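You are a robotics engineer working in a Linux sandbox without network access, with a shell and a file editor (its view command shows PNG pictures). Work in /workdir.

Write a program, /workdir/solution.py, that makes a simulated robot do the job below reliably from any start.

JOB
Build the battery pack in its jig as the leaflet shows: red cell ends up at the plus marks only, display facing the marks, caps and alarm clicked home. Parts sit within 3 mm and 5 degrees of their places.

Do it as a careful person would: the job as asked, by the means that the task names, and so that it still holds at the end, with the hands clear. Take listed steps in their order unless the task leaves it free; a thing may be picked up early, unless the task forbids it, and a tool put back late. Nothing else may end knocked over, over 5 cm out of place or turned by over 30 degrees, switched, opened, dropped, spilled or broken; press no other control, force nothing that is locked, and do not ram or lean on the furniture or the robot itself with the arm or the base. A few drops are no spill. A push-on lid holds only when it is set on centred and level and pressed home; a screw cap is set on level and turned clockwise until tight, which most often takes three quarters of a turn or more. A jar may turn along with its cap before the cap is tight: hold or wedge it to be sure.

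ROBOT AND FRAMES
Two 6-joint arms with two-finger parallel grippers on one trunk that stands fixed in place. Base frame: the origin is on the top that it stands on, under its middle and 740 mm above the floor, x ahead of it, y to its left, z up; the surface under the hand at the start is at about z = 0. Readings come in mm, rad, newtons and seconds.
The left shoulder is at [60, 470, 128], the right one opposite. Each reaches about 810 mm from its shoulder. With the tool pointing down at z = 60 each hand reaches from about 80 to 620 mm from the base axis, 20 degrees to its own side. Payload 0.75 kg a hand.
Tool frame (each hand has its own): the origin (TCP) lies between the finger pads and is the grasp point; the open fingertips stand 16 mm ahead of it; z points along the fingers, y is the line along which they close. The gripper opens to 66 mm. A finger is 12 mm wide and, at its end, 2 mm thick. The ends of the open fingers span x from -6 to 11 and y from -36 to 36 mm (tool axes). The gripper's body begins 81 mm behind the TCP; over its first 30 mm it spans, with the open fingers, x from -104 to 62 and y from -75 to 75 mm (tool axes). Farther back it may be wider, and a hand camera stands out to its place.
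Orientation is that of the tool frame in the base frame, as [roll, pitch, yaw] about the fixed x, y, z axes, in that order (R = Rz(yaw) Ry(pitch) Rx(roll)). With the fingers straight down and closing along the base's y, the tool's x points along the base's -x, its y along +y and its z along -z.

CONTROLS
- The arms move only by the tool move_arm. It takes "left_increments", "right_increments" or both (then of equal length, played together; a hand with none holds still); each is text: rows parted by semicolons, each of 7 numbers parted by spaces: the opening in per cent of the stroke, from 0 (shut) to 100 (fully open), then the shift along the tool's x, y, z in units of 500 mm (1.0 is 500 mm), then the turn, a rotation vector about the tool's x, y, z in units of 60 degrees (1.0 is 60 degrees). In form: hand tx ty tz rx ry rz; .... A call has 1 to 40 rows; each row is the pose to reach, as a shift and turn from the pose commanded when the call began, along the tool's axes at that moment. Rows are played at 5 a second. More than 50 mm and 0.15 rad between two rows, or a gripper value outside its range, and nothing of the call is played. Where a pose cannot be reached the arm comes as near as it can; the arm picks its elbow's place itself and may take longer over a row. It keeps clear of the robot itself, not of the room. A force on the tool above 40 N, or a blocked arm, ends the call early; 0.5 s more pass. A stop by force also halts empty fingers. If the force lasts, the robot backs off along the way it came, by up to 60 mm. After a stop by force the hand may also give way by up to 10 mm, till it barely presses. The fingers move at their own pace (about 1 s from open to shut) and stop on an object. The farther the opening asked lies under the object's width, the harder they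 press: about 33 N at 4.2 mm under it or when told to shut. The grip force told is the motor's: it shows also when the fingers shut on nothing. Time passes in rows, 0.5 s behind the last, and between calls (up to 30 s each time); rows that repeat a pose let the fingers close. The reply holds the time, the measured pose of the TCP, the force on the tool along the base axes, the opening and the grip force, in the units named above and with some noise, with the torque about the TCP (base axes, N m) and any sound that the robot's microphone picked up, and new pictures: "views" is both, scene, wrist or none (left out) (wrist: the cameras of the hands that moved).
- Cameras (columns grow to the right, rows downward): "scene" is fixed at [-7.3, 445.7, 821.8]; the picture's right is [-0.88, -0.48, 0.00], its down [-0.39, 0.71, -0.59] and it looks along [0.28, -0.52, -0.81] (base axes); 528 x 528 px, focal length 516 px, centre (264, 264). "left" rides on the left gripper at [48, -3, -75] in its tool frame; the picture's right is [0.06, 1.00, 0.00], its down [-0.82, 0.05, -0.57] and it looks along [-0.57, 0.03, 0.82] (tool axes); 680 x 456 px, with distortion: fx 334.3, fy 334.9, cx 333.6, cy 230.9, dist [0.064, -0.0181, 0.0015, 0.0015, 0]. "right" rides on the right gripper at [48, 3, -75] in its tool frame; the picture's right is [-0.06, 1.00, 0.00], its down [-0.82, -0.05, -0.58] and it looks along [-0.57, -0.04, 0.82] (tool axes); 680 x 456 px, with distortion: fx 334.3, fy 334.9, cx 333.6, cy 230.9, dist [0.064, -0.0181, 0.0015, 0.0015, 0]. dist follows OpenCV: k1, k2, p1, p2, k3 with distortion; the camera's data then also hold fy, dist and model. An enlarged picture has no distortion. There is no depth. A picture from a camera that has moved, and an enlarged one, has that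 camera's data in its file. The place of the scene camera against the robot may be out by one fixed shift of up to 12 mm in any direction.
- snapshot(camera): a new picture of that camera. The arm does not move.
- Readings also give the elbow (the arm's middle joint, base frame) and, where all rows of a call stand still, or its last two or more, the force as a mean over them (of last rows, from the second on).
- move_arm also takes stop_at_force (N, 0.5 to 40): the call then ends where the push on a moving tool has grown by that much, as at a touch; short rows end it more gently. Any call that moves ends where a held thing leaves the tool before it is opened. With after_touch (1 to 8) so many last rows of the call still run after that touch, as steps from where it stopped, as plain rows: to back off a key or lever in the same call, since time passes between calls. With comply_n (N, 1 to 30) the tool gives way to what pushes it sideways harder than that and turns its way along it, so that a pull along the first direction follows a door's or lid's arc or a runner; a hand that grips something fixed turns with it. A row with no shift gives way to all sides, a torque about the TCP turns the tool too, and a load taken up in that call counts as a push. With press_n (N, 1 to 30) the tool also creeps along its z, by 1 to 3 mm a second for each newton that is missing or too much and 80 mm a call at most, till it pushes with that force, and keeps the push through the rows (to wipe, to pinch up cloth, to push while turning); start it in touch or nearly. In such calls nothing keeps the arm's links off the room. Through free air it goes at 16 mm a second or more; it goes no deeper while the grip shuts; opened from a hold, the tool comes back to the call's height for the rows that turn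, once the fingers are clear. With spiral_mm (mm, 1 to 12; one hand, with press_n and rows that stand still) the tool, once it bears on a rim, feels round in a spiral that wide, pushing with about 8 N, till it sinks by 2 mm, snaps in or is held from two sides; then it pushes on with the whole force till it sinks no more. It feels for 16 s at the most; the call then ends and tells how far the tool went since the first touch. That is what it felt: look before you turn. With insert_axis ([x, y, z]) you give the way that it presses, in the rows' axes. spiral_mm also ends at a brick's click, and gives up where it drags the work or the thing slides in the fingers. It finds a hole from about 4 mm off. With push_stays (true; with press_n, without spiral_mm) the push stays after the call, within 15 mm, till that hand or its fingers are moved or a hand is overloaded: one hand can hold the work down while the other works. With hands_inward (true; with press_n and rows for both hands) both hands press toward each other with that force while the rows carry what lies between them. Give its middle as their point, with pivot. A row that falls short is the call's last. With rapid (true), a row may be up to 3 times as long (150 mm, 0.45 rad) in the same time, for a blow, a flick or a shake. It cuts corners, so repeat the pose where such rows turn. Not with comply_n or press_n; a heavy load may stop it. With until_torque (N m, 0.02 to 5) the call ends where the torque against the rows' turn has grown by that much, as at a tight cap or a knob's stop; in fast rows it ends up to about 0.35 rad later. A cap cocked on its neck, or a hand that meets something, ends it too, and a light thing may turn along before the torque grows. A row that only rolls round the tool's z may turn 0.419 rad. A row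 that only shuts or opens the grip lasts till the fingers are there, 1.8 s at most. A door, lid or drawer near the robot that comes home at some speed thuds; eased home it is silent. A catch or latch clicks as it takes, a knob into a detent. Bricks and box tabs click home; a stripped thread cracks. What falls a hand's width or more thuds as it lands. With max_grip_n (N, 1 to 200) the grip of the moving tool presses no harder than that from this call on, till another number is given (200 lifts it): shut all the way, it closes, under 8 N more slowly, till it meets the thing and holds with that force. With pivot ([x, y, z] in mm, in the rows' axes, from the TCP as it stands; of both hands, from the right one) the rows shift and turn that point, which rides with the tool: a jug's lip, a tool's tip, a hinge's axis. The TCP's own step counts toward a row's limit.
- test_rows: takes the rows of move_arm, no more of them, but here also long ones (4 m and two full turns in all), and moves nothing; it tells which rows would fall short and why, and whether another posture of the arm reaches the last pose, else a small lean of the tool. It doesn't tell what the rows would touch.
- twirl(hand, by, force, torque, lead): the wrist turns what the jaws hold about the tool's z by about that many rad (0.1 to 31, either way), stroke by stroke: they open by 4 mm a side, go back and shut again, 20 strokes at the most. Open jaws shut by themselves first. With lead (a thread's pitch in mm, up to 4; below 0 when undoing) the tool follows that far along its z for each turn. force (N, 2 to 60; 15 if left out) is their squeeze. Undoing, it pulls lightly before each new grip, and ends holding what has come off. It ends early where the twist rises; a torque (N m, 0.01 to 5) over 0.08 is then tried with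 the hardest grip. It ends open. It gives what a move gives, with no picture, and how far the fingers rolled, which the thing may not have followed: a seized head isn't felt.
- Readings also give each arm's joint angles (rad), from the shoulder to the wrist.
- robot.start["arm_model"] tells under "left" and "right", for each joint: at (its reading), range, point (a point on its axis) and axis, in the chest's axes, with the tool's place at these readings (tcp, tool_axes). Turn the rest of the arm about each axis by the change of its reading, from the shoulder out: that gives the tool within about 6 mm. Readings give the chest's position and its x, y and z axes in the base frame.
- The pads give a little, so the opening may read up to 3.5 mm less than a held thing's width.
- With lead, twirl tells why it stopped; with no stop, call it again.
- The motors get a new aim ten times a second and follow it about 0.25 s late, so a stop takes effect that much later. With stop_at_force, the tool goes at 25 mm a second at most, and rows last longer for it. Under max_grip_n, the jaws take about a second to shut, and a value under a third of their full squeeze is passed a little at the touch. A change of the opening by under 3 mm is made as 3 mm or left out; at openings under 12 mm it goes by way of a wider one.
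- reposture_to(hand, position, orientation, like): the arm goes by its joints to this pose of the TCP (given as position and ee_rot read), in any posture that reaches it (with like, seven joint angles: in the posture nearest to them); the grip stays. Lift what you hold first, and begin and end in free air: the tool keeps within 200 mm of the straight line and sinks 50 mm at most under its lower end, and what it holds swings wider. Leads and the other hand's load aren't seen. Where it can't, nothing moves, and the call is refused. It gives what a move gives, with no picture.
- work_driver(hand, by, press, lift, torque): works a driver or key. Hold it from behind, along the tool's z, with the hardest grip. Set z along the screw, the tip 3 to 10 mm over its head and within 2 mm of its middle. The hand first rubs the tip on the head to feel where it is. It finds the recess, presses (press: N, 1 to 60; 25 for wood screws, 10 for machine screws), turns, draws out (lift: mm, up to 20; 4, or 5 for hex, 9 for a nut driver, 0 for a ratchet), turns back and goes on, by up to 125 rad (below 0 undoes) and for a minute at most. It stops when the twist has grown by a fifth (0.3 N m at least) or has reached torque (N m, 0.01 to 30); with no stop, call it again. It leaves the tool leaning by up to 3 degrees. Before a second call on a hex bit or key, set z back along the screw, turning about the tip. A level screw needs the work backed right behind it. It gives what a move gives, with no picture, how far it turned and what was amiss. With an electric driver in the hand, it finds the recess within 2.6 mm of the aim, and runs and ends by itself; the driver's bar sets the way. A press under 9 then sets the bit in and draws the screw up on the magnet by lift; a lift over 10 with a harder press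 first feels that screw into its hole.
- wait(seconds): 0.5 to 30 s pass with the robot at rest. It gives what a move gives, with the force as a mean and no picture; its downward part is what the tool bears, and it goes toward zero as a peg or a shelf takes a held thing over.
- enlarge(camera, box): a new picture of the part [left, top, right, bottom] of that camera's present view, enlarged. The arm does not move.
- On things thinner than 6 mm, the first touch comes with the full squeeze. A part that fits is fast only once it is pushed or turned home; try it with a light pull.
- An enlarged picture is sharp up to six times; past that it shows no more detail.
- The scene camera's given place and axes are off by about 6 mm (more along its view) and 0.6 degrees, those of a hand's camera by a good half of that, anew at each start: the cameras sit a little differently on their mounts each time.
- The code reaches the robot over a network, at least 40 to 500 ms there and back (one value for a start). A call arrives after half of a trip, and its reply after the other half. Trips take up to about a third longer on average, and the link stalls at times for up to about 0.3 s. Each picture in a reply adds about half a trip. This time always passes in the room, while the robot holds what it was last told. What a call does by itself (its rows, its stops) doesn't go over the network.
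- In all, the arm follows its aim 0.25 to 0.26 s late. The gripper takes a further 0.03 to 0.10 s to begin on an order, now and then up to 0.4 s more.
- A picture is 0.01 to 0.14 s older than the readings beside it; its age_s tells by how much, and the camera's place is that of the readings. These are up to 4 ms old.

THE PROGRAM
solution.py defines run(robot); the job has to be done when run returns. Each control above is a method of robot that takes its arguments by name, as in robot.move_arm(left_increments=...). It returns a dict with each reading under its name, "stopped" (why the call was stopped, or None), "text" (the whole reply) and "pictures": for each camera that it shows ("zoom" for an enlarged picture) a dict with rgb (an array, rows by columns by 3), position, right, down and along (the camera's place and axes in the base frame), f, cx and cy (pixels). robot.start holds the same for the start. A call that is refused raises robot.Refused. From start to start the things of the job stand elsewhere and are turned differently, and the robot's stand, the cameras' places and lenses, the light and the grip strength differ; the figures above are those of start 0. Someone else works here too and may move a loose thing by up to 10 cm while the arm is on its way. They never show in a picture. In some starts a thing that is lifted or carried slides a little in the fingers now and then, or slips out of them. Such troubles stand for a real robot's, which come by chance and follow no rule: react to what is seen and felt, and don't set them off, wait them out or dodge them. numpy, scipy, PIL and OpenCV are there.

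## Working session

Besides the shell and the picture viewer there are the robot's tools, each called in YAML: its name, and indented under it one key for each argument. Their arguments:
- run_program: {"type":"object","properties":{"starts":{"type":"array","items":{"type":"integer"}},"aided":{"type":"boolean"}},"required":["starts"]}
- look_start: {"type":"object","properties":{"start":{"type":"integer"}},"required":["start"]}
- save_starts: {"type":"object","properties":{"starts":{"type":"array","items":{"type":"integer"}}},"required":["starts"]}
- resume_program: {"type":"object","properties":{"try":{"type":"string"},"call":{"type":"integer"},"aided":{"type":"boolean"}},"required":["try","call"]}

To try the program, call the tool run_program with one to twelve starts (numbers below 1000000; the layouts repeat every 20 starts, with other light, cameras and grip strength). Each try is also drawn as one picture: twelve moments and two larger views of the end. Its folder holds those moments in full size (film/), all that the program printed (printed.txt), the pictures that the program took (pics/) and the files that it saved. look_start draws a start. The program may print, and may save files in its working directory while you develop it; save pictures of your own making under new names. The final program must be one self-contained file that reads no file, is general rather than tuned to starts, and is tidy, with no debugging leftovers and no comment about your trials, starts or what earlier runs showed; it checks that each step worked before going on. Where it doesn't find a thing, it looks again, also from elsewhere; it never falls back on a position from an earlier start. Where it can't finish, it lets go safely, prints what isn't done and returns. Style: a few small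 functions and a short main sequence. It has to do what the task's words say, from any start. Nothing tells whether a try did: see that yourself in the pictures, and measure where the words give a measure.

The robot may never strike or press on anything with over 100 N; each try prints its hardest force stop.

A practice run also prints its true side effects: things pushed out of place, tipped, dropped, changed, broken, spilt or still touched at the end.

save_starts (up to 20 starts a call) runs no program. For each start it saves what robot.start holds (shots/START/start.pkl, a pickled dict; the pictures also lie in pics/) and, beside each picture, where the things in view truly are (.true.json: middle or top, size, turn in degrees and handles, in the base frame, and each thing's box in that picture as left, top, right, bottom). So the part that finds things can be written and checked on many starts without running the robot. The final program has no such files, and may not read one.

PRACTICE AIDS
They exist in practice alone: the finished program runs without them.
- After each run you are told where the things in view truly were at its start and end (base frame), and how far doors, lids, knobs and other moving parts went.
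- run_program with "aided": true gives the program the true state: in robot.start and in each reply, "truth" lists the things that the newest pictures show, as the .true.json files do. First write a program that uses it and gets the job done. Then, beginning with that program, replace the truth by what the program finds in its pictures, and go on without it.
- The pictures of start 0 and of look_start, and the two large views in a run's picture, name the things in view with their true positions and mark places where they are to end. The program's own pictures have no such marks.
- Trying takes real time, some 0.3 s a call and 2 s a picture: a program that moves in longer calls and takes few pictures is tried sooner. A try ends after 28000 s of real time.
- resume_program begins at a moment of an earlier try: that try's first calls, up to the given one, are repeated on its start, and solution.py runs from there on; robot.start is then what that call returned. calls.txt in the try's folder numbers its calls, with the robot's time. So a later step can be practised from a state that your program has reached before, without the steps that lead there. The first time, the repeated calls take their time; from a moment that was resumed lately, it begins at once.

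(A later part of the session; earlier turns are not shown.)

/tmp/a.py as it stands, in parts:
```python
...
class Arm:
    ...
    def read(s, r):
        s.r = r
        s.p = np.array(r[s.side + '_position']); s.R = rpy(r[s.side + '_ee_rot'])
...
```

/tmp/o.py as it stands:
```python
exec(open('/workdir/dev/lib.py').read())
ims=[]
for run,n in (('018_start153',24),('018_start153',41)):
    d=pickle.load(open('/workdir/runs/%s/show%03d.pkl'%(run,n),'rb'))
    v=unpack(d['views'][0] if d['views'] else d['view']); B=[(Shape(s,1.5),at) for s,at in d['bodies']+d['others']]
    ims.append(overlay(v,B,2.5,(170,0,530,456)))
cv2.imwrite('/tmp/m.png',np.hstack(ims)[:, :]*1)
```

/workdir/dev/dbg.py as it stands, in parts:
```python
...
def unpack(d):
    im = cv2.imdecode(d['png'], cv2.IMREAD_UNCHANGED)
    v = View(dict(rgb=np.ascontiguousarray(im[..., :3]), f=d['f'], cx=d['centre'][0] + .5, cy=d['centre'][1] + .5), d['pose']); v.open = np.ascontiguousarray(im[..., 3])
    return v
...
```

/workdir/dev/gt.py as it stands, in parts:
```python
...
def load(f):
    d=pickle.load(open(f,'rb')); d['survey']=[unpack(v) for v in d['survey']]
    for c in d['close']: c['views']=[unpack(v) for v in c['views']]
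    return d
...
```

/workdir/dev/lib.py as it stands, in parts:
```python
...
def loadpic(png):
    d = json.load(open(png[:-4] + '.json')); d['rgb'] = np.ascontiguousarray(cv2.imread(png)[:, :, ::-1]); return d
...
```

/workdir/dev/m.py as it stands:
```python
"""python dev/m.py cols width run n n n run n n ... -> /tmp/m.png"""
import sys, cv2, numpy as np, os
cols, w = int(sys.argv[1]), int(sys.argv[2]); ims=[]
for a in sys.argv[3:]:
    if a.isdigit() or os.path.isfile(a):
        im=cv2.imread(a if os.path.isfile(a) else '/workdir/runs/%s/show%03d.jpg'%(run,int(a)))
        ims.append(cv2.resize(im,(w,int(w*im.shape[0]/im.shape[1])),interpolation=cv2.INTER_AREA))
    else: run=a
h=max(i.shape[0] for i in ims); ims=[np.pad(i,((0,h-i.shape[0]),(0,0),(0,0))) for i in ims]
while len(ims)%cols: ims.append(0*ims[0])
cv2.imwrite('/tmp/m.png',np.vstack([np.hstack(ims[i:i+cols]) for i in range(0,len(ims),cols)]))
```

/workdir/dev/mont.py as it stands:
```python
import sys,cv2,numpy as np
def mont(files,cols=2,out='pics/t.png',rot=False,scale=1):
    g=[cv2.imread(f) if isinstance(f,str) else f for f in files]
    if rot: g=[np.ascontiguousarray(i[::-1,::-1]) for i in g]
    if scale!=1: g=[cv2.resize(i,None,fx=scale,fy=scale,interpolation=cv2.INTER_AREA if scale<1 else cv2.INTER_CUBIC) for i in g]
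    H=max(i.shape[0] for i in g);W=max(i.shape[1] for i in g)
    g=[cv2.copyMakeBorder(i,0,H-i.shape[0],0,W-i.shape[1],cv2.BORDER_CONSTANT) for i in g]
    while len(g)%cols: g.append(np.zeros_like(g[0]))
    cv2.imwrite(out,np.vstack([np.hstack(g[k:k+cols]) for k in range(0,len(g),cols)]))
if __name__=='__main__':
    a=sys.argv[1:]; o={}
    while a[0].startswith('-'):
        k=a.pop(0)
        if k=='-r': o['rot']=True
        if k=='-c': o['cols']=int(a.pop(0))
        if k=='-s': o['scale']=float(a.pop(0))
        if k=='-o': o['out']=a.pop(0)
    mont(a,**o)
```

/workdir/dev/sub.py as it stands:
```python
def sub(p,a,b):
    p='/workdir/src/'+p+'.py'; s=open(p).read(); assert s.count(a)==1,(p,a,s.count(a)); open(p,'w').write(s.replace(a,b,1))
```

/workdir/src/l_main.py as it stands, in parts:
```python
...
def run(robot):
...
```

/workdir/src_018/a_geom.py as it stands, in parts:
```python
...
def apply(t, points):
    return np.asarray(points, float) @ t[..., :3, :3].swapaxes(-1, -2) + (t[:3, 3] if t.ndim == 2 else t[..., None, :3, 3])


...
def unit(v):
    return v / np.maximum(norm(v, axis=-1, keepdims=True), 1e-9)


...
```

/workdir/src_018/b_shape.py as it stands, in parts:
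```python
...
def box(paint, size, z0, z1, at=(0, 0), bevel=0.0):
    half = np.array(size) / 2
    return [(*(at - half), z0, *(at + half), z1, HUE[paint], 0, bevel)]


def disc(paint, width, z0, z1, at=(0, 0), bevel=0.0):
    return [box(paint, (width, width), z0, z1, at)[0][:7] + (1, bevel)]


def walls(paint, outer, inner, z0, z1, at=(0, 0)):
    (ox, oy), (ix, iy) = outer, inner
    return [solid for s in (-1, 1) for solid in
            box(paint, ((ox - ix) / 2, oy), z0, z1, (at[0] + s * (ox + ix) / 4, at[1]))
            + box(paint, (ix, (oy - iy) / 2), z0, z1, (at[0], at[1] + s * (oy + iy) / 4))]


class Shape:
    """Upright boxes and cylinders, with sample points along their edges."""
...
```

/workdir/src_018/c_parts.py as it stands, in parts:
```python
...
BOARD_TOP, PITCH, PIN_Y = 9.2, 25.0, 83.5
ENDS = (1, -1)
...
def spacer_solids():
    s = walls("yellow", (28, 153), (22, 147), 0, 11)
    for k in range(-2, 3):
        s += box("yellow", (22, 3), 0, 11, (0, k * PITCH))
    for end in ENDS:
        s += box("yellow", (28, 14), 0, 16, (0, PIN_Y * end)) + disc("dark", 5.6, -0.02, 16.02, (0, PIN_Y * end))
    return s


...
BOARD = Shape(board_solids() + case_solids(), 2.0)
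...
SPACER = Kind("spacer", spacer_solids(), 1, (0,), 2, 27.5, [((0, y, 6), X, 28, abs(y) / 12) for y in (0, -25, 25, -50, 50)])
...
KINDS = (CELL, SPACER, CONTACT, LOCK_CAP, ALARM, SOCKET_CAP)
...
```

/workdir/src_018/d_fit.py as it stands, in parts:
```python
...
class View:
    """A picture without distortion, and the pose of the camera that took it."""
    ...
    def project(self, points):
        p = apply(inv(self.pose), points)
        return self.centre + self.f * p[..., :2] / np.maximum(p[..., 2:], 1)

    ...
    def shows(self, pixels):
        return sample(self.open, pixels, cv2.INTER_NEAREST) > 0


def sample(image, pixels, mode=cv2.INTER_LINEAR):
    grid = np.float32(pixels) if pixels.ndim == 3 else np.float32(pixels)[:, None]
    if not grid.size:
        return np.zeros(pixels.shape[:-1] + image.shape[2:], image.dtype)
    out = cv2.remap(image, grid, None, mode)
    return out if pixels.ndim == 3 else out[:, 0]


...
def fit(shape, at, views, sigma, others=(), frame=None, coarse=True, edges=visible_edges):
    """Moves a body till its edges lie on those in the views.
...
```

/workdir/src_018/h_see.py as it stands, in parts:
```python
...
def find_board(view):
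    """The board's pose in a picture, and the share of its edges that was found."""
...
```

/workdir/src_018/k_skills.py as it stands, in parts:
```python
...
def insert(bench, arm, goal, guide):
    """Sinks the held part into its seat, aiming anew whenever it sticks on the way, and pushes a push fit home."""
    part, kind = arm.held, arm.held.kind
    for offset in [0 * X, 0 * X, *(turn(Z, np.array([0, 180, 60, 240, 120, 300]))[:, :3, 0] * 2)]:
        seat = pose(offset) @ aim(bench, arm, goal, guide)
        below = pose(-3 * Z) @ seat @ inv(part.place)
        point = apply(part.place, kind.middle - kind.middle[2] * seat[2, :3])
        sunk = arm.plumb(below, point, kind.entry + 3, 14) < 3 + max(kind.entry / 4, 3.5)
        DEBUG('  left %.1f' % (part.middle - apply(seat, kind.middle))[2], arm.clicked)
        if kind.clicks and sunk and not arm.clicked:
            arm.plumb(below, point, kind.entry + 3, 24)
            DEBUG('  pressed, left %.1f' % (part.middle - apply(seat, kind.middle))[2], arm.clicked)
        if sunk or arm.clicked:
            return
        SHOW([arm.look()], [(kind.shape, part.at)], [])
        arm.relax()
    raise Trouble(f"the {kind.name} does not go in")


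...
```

View /tmp/m.png

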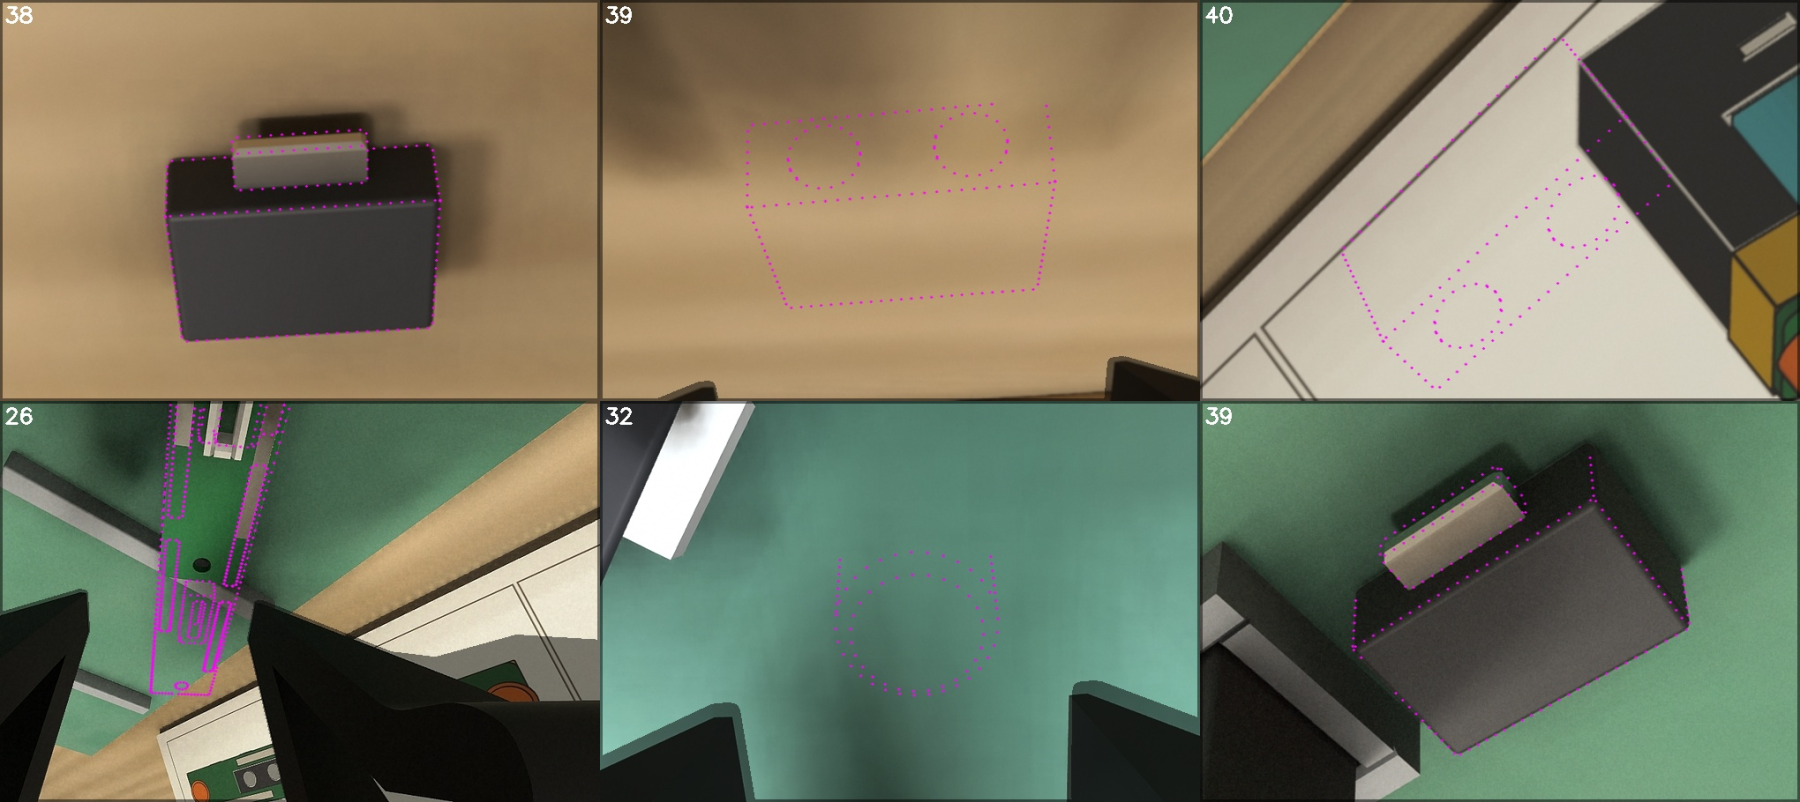

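```bash
cd /workdir && sed -i 's/(170,0,530,456)/(170,0,530,450)/' /tmp/o.py && python /tmp/o.py
```

```text
(no output)
```

View /tmp/m.png

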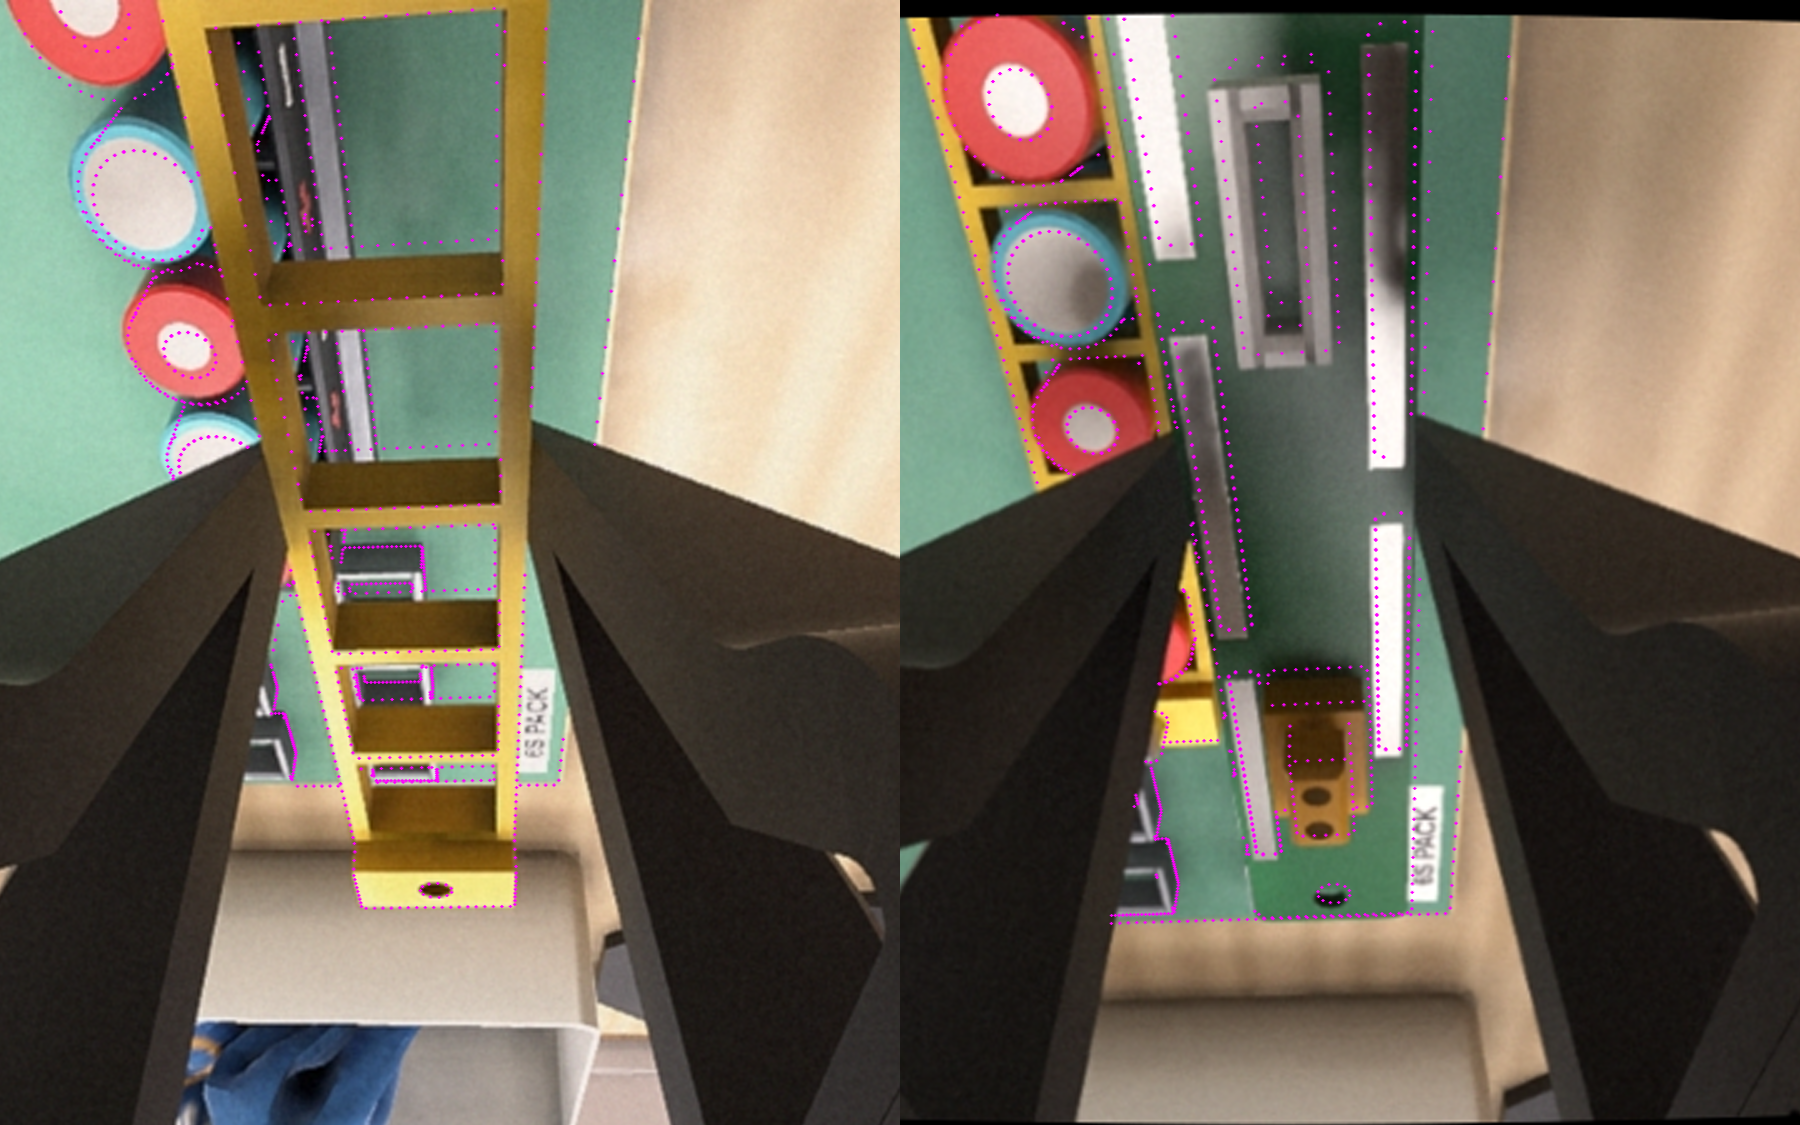

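```bash
cd /workdir && cat > /tmp/sp.py <<'E'
exec(open('/workdir/dev/lib.py').read())
def kind_of(solids):
    for k in KINDS:
        if len(k.shape.solids)==len(solids) and np.allclose(k.shape.solids[0][:2],solids[0][:2]): return k
def make(rb,wb,top,ends=16):
    s = walls("yellow", (28, 153), (22, 147), wb, top)
    for k in range(-2, 3): s += box("yellow", (22, 3), rb, top, (0, k * PITCH))
    for end in ENDS: s += box("yellow", (28, 14), 0, ends, (0, PIN_Y * end)) + disc("dark", 5.6, -0.02, ends+.02, (0, PIN_Y * end))
    return Shape(s)
I=[]
for f in sorted(glob.glob('/workdir/runs/01[78]*/show*.pkl')):
    d=pickle.load(open(f,'rb'))
    if not d.get('sigma') or kind_of(d['bodies'][0][0]) is not SPACER: continue
    O=[(kind_of(s).shape if kind_of(s) else BOARD,a) for s,a in d['others']]
    I.append((d['sigma'][1],unpack(d['view']),d['bodies'][0][1],O,d['centre']))
I=I[::2]; print(len(I))
def job(p):
    S=make(*p); r={}
    for sg,v,at,O,c in I:
        at=fit(S,at,[v],[1.5,1.5,1.5,1,1,1],O,c)[0]
        r.setdefault(sg,[]).append(fit(S,at,[v],[1.5,1.5,1.5,1,1,1],O,c,False)[1])
    return p,{k:round(float(np.mean(v)),3) for k,v in r.items()}
import multiprocessing as mp
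with mp.get_context('fork').Pool(2) as P:
    for r in P.imap(job,[(0,0,11),(0,0,10),(3,0,11),(3,3,11),(2,0,10),(2,2,10),(2.5,0,10.5),(2.5,2.5,10.5),(2,0,11),(1,0,10),(4,0,12),(4,4,12)]): print(r)
E
python /tmp/sp.py
```

```text
35
((0, 0, 11), {2.5: 0.603, 0.4: 0.595, 1: 0.708})
((0, 0, 10), {2.5: 0.613, 0.4: 0.673, 1: 0.711})
((3, 0, 11), {2.5: 0.652, 0.4: 0.708, 1: 0.704})
((3, 3, 11), {2.5: 0.628, 0.4: 0.783, 1: 0.709})
((2, 0, 10), {2.5: 0.663, 0.4: 0.753, 1: 0.713})
((2, 2, 10), {2.5: 0.654, 0.4: 0.791, 1: 0.716})
((2.5, 0, 10.5), {2.5: 0.662, 0.4: 0.729, 1: 0.711})
((2.5, 2.5, 10.5), {2.5: 0.639, 0.4: 0.788, 1: 0.715})
((2, 0, 11), {2.5: 0.671, 0.4: 0.717, 1: 0.703})
((1, 0, 10), {2.5: 0.665, 0.4: 0.76, 1: 0.718})
((4, 0, 12), {2.5: 0.636, 0.4: 0.697, 1: 0.696})
((4, 4, 12), {2.5: 0.624, 0.4: 0.768, 1: 0.686})
```

```bash
cd /workdir && python - <<'E'
exec(open('dev/sub.py').read())
sub('c_parts','(28, 153), (22, 147), 0, 11)','(28, 153), (22, 147), 2.4, 10.6)')
sub('c_parts','(22, 3), 0, 11, (0, k * PITCH)','(22, 3), 2.4, 10.6, (0, k * PITCH)')
sub('k_skills','[0, 180, 60, 240, 120, 300]','[270, 90, 330, 150, 30, 210]')
E
for s in 140 143 145 146 151 153 155 157 158 159; do awk '/MOVE spacer/{f=1} f&&/left -?[0-9]/{g=1} g&&/show/{n=$2} /seated/&&f{print n; exit}' runs/018_start$s/debug.txt | tr -d ']' | xargs -I{} printf "018_start$s {} "; done > /tmp/l; cat /tmp/l; python dev/m.py 4 450 $(cat /tmp/l)
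```

```text
018_start140 22 018_start143 23 018_start145 22 018_start146 26 018_start151 23 018_start153 31 018_start155 22 018_start157 22 018_start158 22 018_start159 22 
```

View /tmp/m.png

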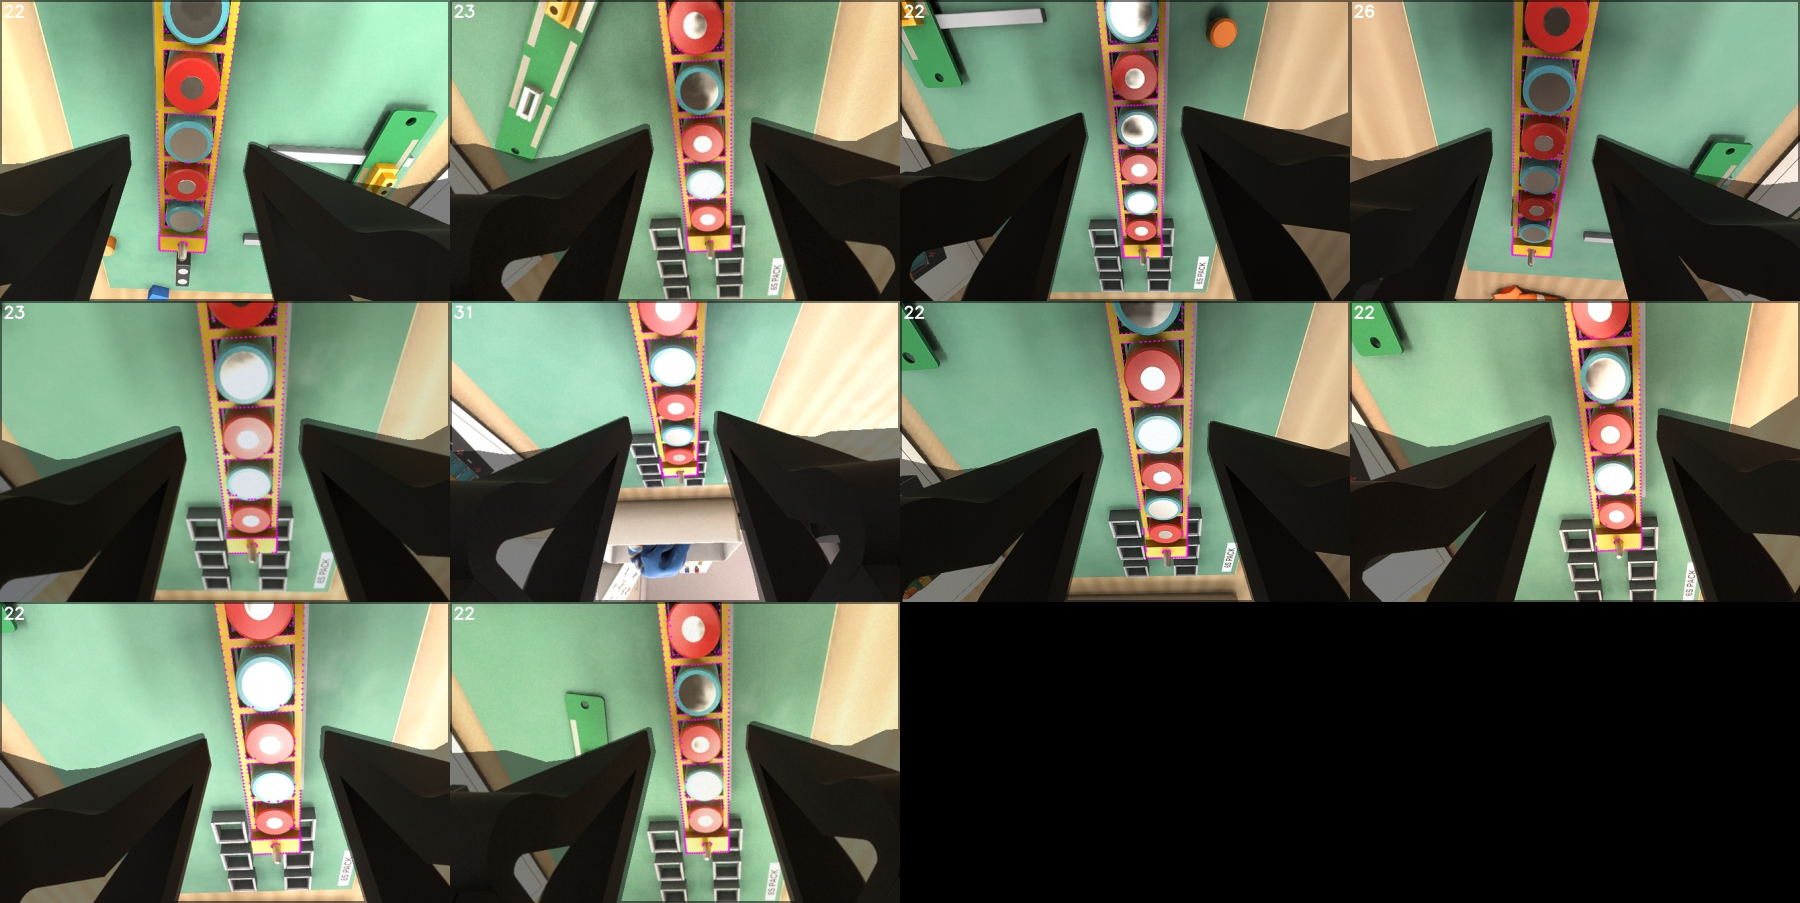

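```bash
cd /workdir && ls runs/018_start153/pics | head -5; ls runs/018_start153/pics | wc -l; ls runs/018_start153/pics | tail -8; cat runs/018_start153/pics/$(ls runs/018_start153/pics | grep json | tail -1); cat dev/replay.py | head -40
```

```text
000_left.json
000_left.png
000_right.json
000_right.png
000_scene.json
310
986_right.json
986_right.png
995_right.json
995_right.png
996_zoom.json
996_zoom.png
997_zoom.json
997_zoom.png
{"position": [239.7, -65.9, 213.2], "right": [-0.9965, 0.0526, -0.0648], "down": [0.009, 0.8399, 0.5426], "along": [0.083, 0.5402, -0.8374], "f": 510.6, "cx": 479.6, "cy": 343.3, "age_s": 0.024}"""Rebuilds the calibrated wide views of a run: python dev/replay.py run -> runs/run/views.pkl"""
exec(open('/workdir/dev/lib.py').read())
run_='/workdir/runs/'+sys.argv[1]; C=pickle.load(open(run_+'/calls.pkl','rb'))
def reply(side,c,pic=None):
    at=pose(SHOULDER[side])@chain(c[3])[0]
    return {side+'_position':at[:3,3],side+'_ee_rot':Rotation.from_matrix(at[:3,:3]).as_euler('xyz'),side+'_gripper_width':c[6],side+'_wrist_force':c[4],'text':'','stopped':None,'pictures':{side:pic}}
P=sorted(glob.glob(run_+'/pics/*.png'),key=lambda f:int(os.path.basename(f).split('_')[0]))
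DEBUG=lambda *a:None
class R: pass
arms={}
for side in SHOULDER:
    pic=loadpic(run_+'/pics/000_%s.png'%side); m=pose((48,-3 if side=='left' else 3,-75))
    S0=pickle.load(open('/workdir/shots/0/start.pkl','rb')); r0=pose(S0[side+'_position'],Rotation.from_euler('xyz',S0[side+'_ee_rot']).as_matrix())
    sm=inv(r0)@stated_pose(S0['pictures'][side]); read=stated_pose(pic)@inv(sm)
    r=R(); r.start=reply(side,(0,0,0,unchain(inv(pose(SHOULDER[side]))@read),0*Z,0,66.1),pic); arms[side]=Arm(r,side)
class B(Bench):
    def __init__(s): s.parts=[]; s.arms=list(arms.values()); s.board=None
bench=B(); out=[]
for f in P[3:]:
    side=f[:-4].split('_')[-1]; n=int(os.path.basename(f).split('_')[0])
    if side=='scene':
        if bench.board is None: bench.board=find_board(View(loadpic(f)))[0]
        out.append((n,'scene',None,None))
    if side not in arms: continue
    arm=arms[side]; pic=loadpic(f)
    cs=[c for c in C if c[0]==side]; eyes=(pose(SHOULDER[side])@chain(np.array([c[3] for c in cs]))[0]@arm.stated_mount)[:,:3,3]
    c=cs[norm(eyes-pic['position'],axis=1).argmin()]
    c=list(c); c[3]=unchain(inv(arm.foot)@stated_pose(pic)@inv(arm.stated_mount))
    arm.note(reply(side,c,pic)); arm.look=lambda: arm.view(pic)
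    out.append((n,side,pack(sight_board(bench,arm)),arm.q))
pickle.dump(dict(views=out,board=bench.board),open(run_+'/views.pkl','wb'))
```

```bash
cd /workdir && cat > dev/marks.py <<'E'
"""python dev/marks.py run... -> /tmp/m.png: the marked side of the pack, rectified from a late wrist picture."""
exec(open('/workdir/dev/lib.py').read())
def job(run):
    P=sorted(glob.glob(run+'/pics/*.png'),key=lambda f:int(os.path.basename(f).split('_')[0]))
    board=find_board(View(loadpic([f for f in P if 'scene' in f][1])))[0]
    yy,zz=np.meshgrid(np.arange(105,-105,-0.5),np.arange(130,10,-0.5)); face=np.dstack([0*yy-14.2,yy,zz]); best=(-1,np.zeros(yy.shape+(3,),np.uint8),'')
    W=[f for f in P if f.endswith(('left.png','right.png'))]; tried=0
    for k,f in list(enumerate(W))[::-1]:
        v=View(loadpic(f)); eye=apply(inv(board),v.eye); facing=-unit(eye-(0,0,60))[0]
        if facing<0.35 or v.shows(v.project(apply(board,face[::10,::10]))).mean()<0.9: continue
        at=board
        for s in ([10,10,10,2.5,2.5,2.5],[4,4,4,1,1,1]): at,share,_=fit(BOARD,at,[v],s,(),v.pose)
        im=sample(v.rgb,v.project(apply(at,face)))[:,:,::-1]
        red=((im[:,:,2].astype(int)-im[:,:,1]>40)[185:220]).mean()
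        sc=(share>0.4)*(red>0.01)*(facing+2*k/len(W)); tried+=1
        if sc>best[0]: best=(sc,np.ascontiguousarray(im),os.path.basename(f))
        if tried>=6 and best[0]>0: break
    cv2.putText(best[1],run.split('start')[-1]+' '+best[2],(3,14),0,0.5,(0,0,0),2); return best[1]
import multiprocessing as mp
with mp.get_context('fork').Pool(2) as P: ims=P.map(job,sys.argv[1:])
while len(ims)%4: ims.append(0*ims[0])
cv2.imwrite('/tmp/m.png',np.vstack([np.hstack(ims[i:i+4]) for i in range(0,len(ims),4)]))
E
time python dev/marks.py runs/018* runs/017_start{122,124,129,134,136} runs/016_start{101,107,108,110,112}
```

```text
real	0m45.035s
user	1m22.298s
sys	0m5.030s
```

View /tmp/m.png

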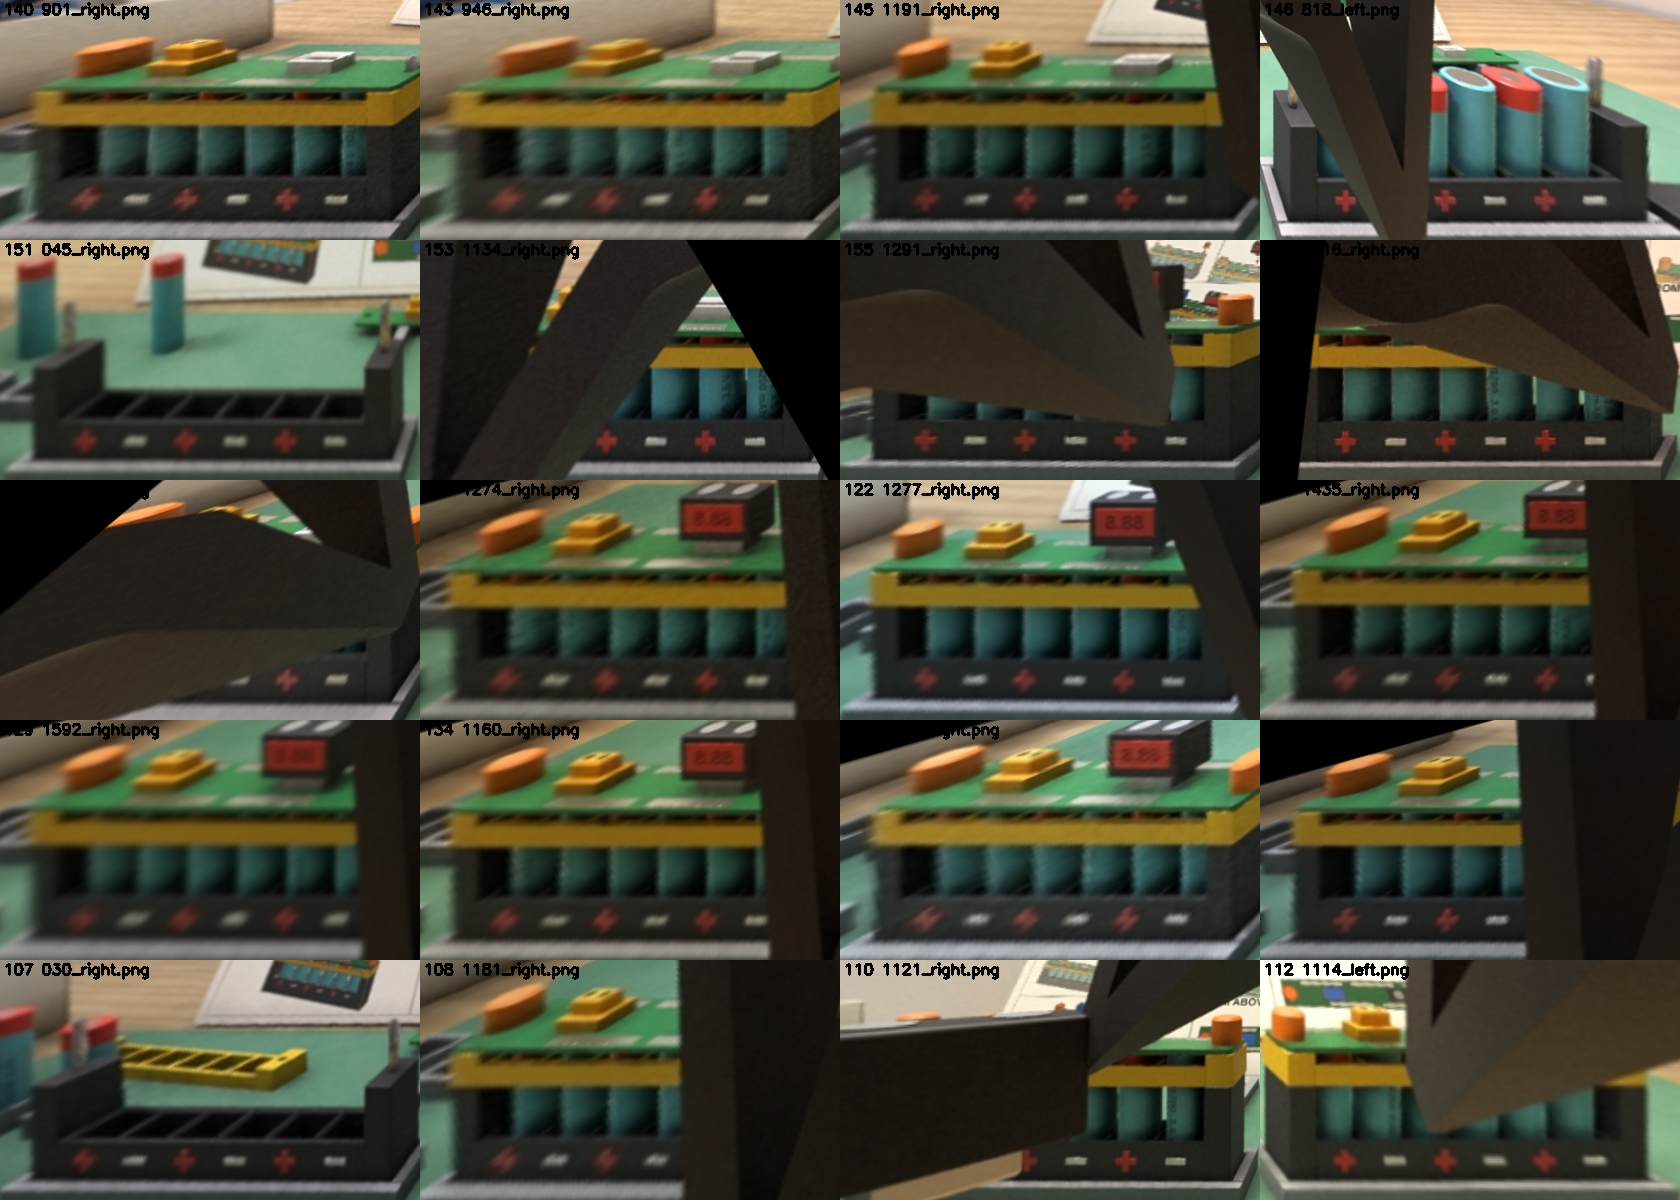

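```bash
cd /workdir; ls; wc -l src/*.py; cat dev/build.py; cat dev/dbg.py
```

```text
dev
pics
runs
shots
solution.py
src
src_015
src_018
start0
   51 src/a_geom.py
  131 src/b_shape.py
  128 src/c_parts.py
  165 src/d_fit.py
   60 src/e_hand.py
  212 src/f_arm.py
  116 src/g_bench.py
   85 src/h_see.py
  162 src/i_recognise.py
   89 src/j_plan.py
  190 src/k_skills.py
   89 src/l_main.py
 1478 total
"""python dev/build.py [extra.py ...] -> solution.py (src + extras). Files named z_* are left out when extras are given."""
import sys, glob
extra = sys.argv[1:]
files = sorted(glob.glob('/workdir/src/*.py'))
open('/workdir/solution.py', 'w').write(''.join(open(f).read() for f in files + extra))


import pickle, time
np.set_printoptions(precision=2, suppress=True, linewidth=170)
def DEBUG(*a):
    if globals().get('OFFLINE'): return print(*a)
    with open('debug.txt', 'a') as f: print(*a, file=f)
def pack(v):
    return dict(png=cv2.imencode('.png', np.dstack([v.rgb, v.open]))[1], f=v.f, centre=v.centre, pose=v.pose)
def unpack(d):
    im = cv2.imdecode(d['png'], cv2.IMREAD_UNCHANGED)
    v = View(dict(rgb=np.ascontiguousarray(im[..., :3]), f=d['f'], cx=d['centre'][0] + .5, cy=d['centre'][1] + .5), d['pose']); v.open = np.ascontiguousarray(im[..., 3])
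    return v
class Spy:
    def __init__(s, robot): s.robot, s.start, s.Refused, s.truth = robot, robot.start, robot.Refused, {}; s.keep(robot.start)
    def keep(s, r):
        for t in r.get('truth') or []: s.truth[(t['name'], tuple(t['centre']))] = t
        if r.get('truth'): s.last = r['truth']
        return r
    def __getattr__(s, k): return lambda **kw: s.keep(getattr(s.robot, k)(**kw))

import re
def HEARD(r):
    m = re.findall(r'[^\n]*(?:click|sound|thud|heard)[^\n]*', r['text'], re.I)
    return ' | '.join(m)[:200]
SHOWN = [0]
def SHOW(views, bodies, others, **more):
    if globals().get('OFFLINE'): return
    view = views[-1]
    im = view.rgb[:, :, ::-1].copy(); im[view.open == 0] //= 2
    for s, at in bodies:
        for p in visible_edges(view, s, at, others)[1]:
            cv2.circle(im, tuple(np.int32(np.rint(p * 16))), 14, (255, 0, 255), -1, cv2.LINE_AA, 4)
    SHOWN[0] += 1; cv2.putText(im, str(SHOWN[0]), (5, 25), 0, 0.8, (255, 255, 255), 2)
    cv2.imwrite('show%03d.jpg' % SHOWN[0], im); DEBUG('  [show %d]' % SHOWN[0])
    pickle.dump(dict(view=pack(view), views=[pack(v) for v in views[:-1]], truth=getattr(SPY[0], 'last', None), **more, bodies=[(s.solids, at) for s, at in bodies], others=[(s.solids, at) for s, at in others]), open('show%03d.pkl' % SHOWN[0], 'wb'))
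CALLS, SPY = [], []
def TRACE(arm):
    r = arm.reply
    CALLS.append((arm.side, r['t'], arm.aim.copy(), arm.q.copy(), arm.force, r[arm.side + '_moment'], arm.width, arm.sag.copy()))
    extra = [l for l in r['text'].split('\n') if l.strip() and not l.startswith(('left_', 'right_', 'chest', 't:', 'left joints', 'right joints'))]
    extra = [l for l in extra if '.png' not in l and 'so far' not in l]
    if extra or r['stopped']: DEBUG('  TEXT', r['t'], r['stopped'], extra)
def STEP(arm, miss, spin, barred):
    DEBUG('    step', miss, spin, arm.force, 'B' * int(barred))
if 'run' in globals() and not globals().get('OFFLINE'):
    real_run = run
    def run(robot):
        t0 = time.time()
        SPY.append(Spy(robot))
        try: real_run(SPY[0])
        finally:
            pickle.dump(CALLS, open('calls.pkl', 'wb')); DEBUG('END real %.0f cpu %.0f' % (time.time() - t0, time.process_time()))
```

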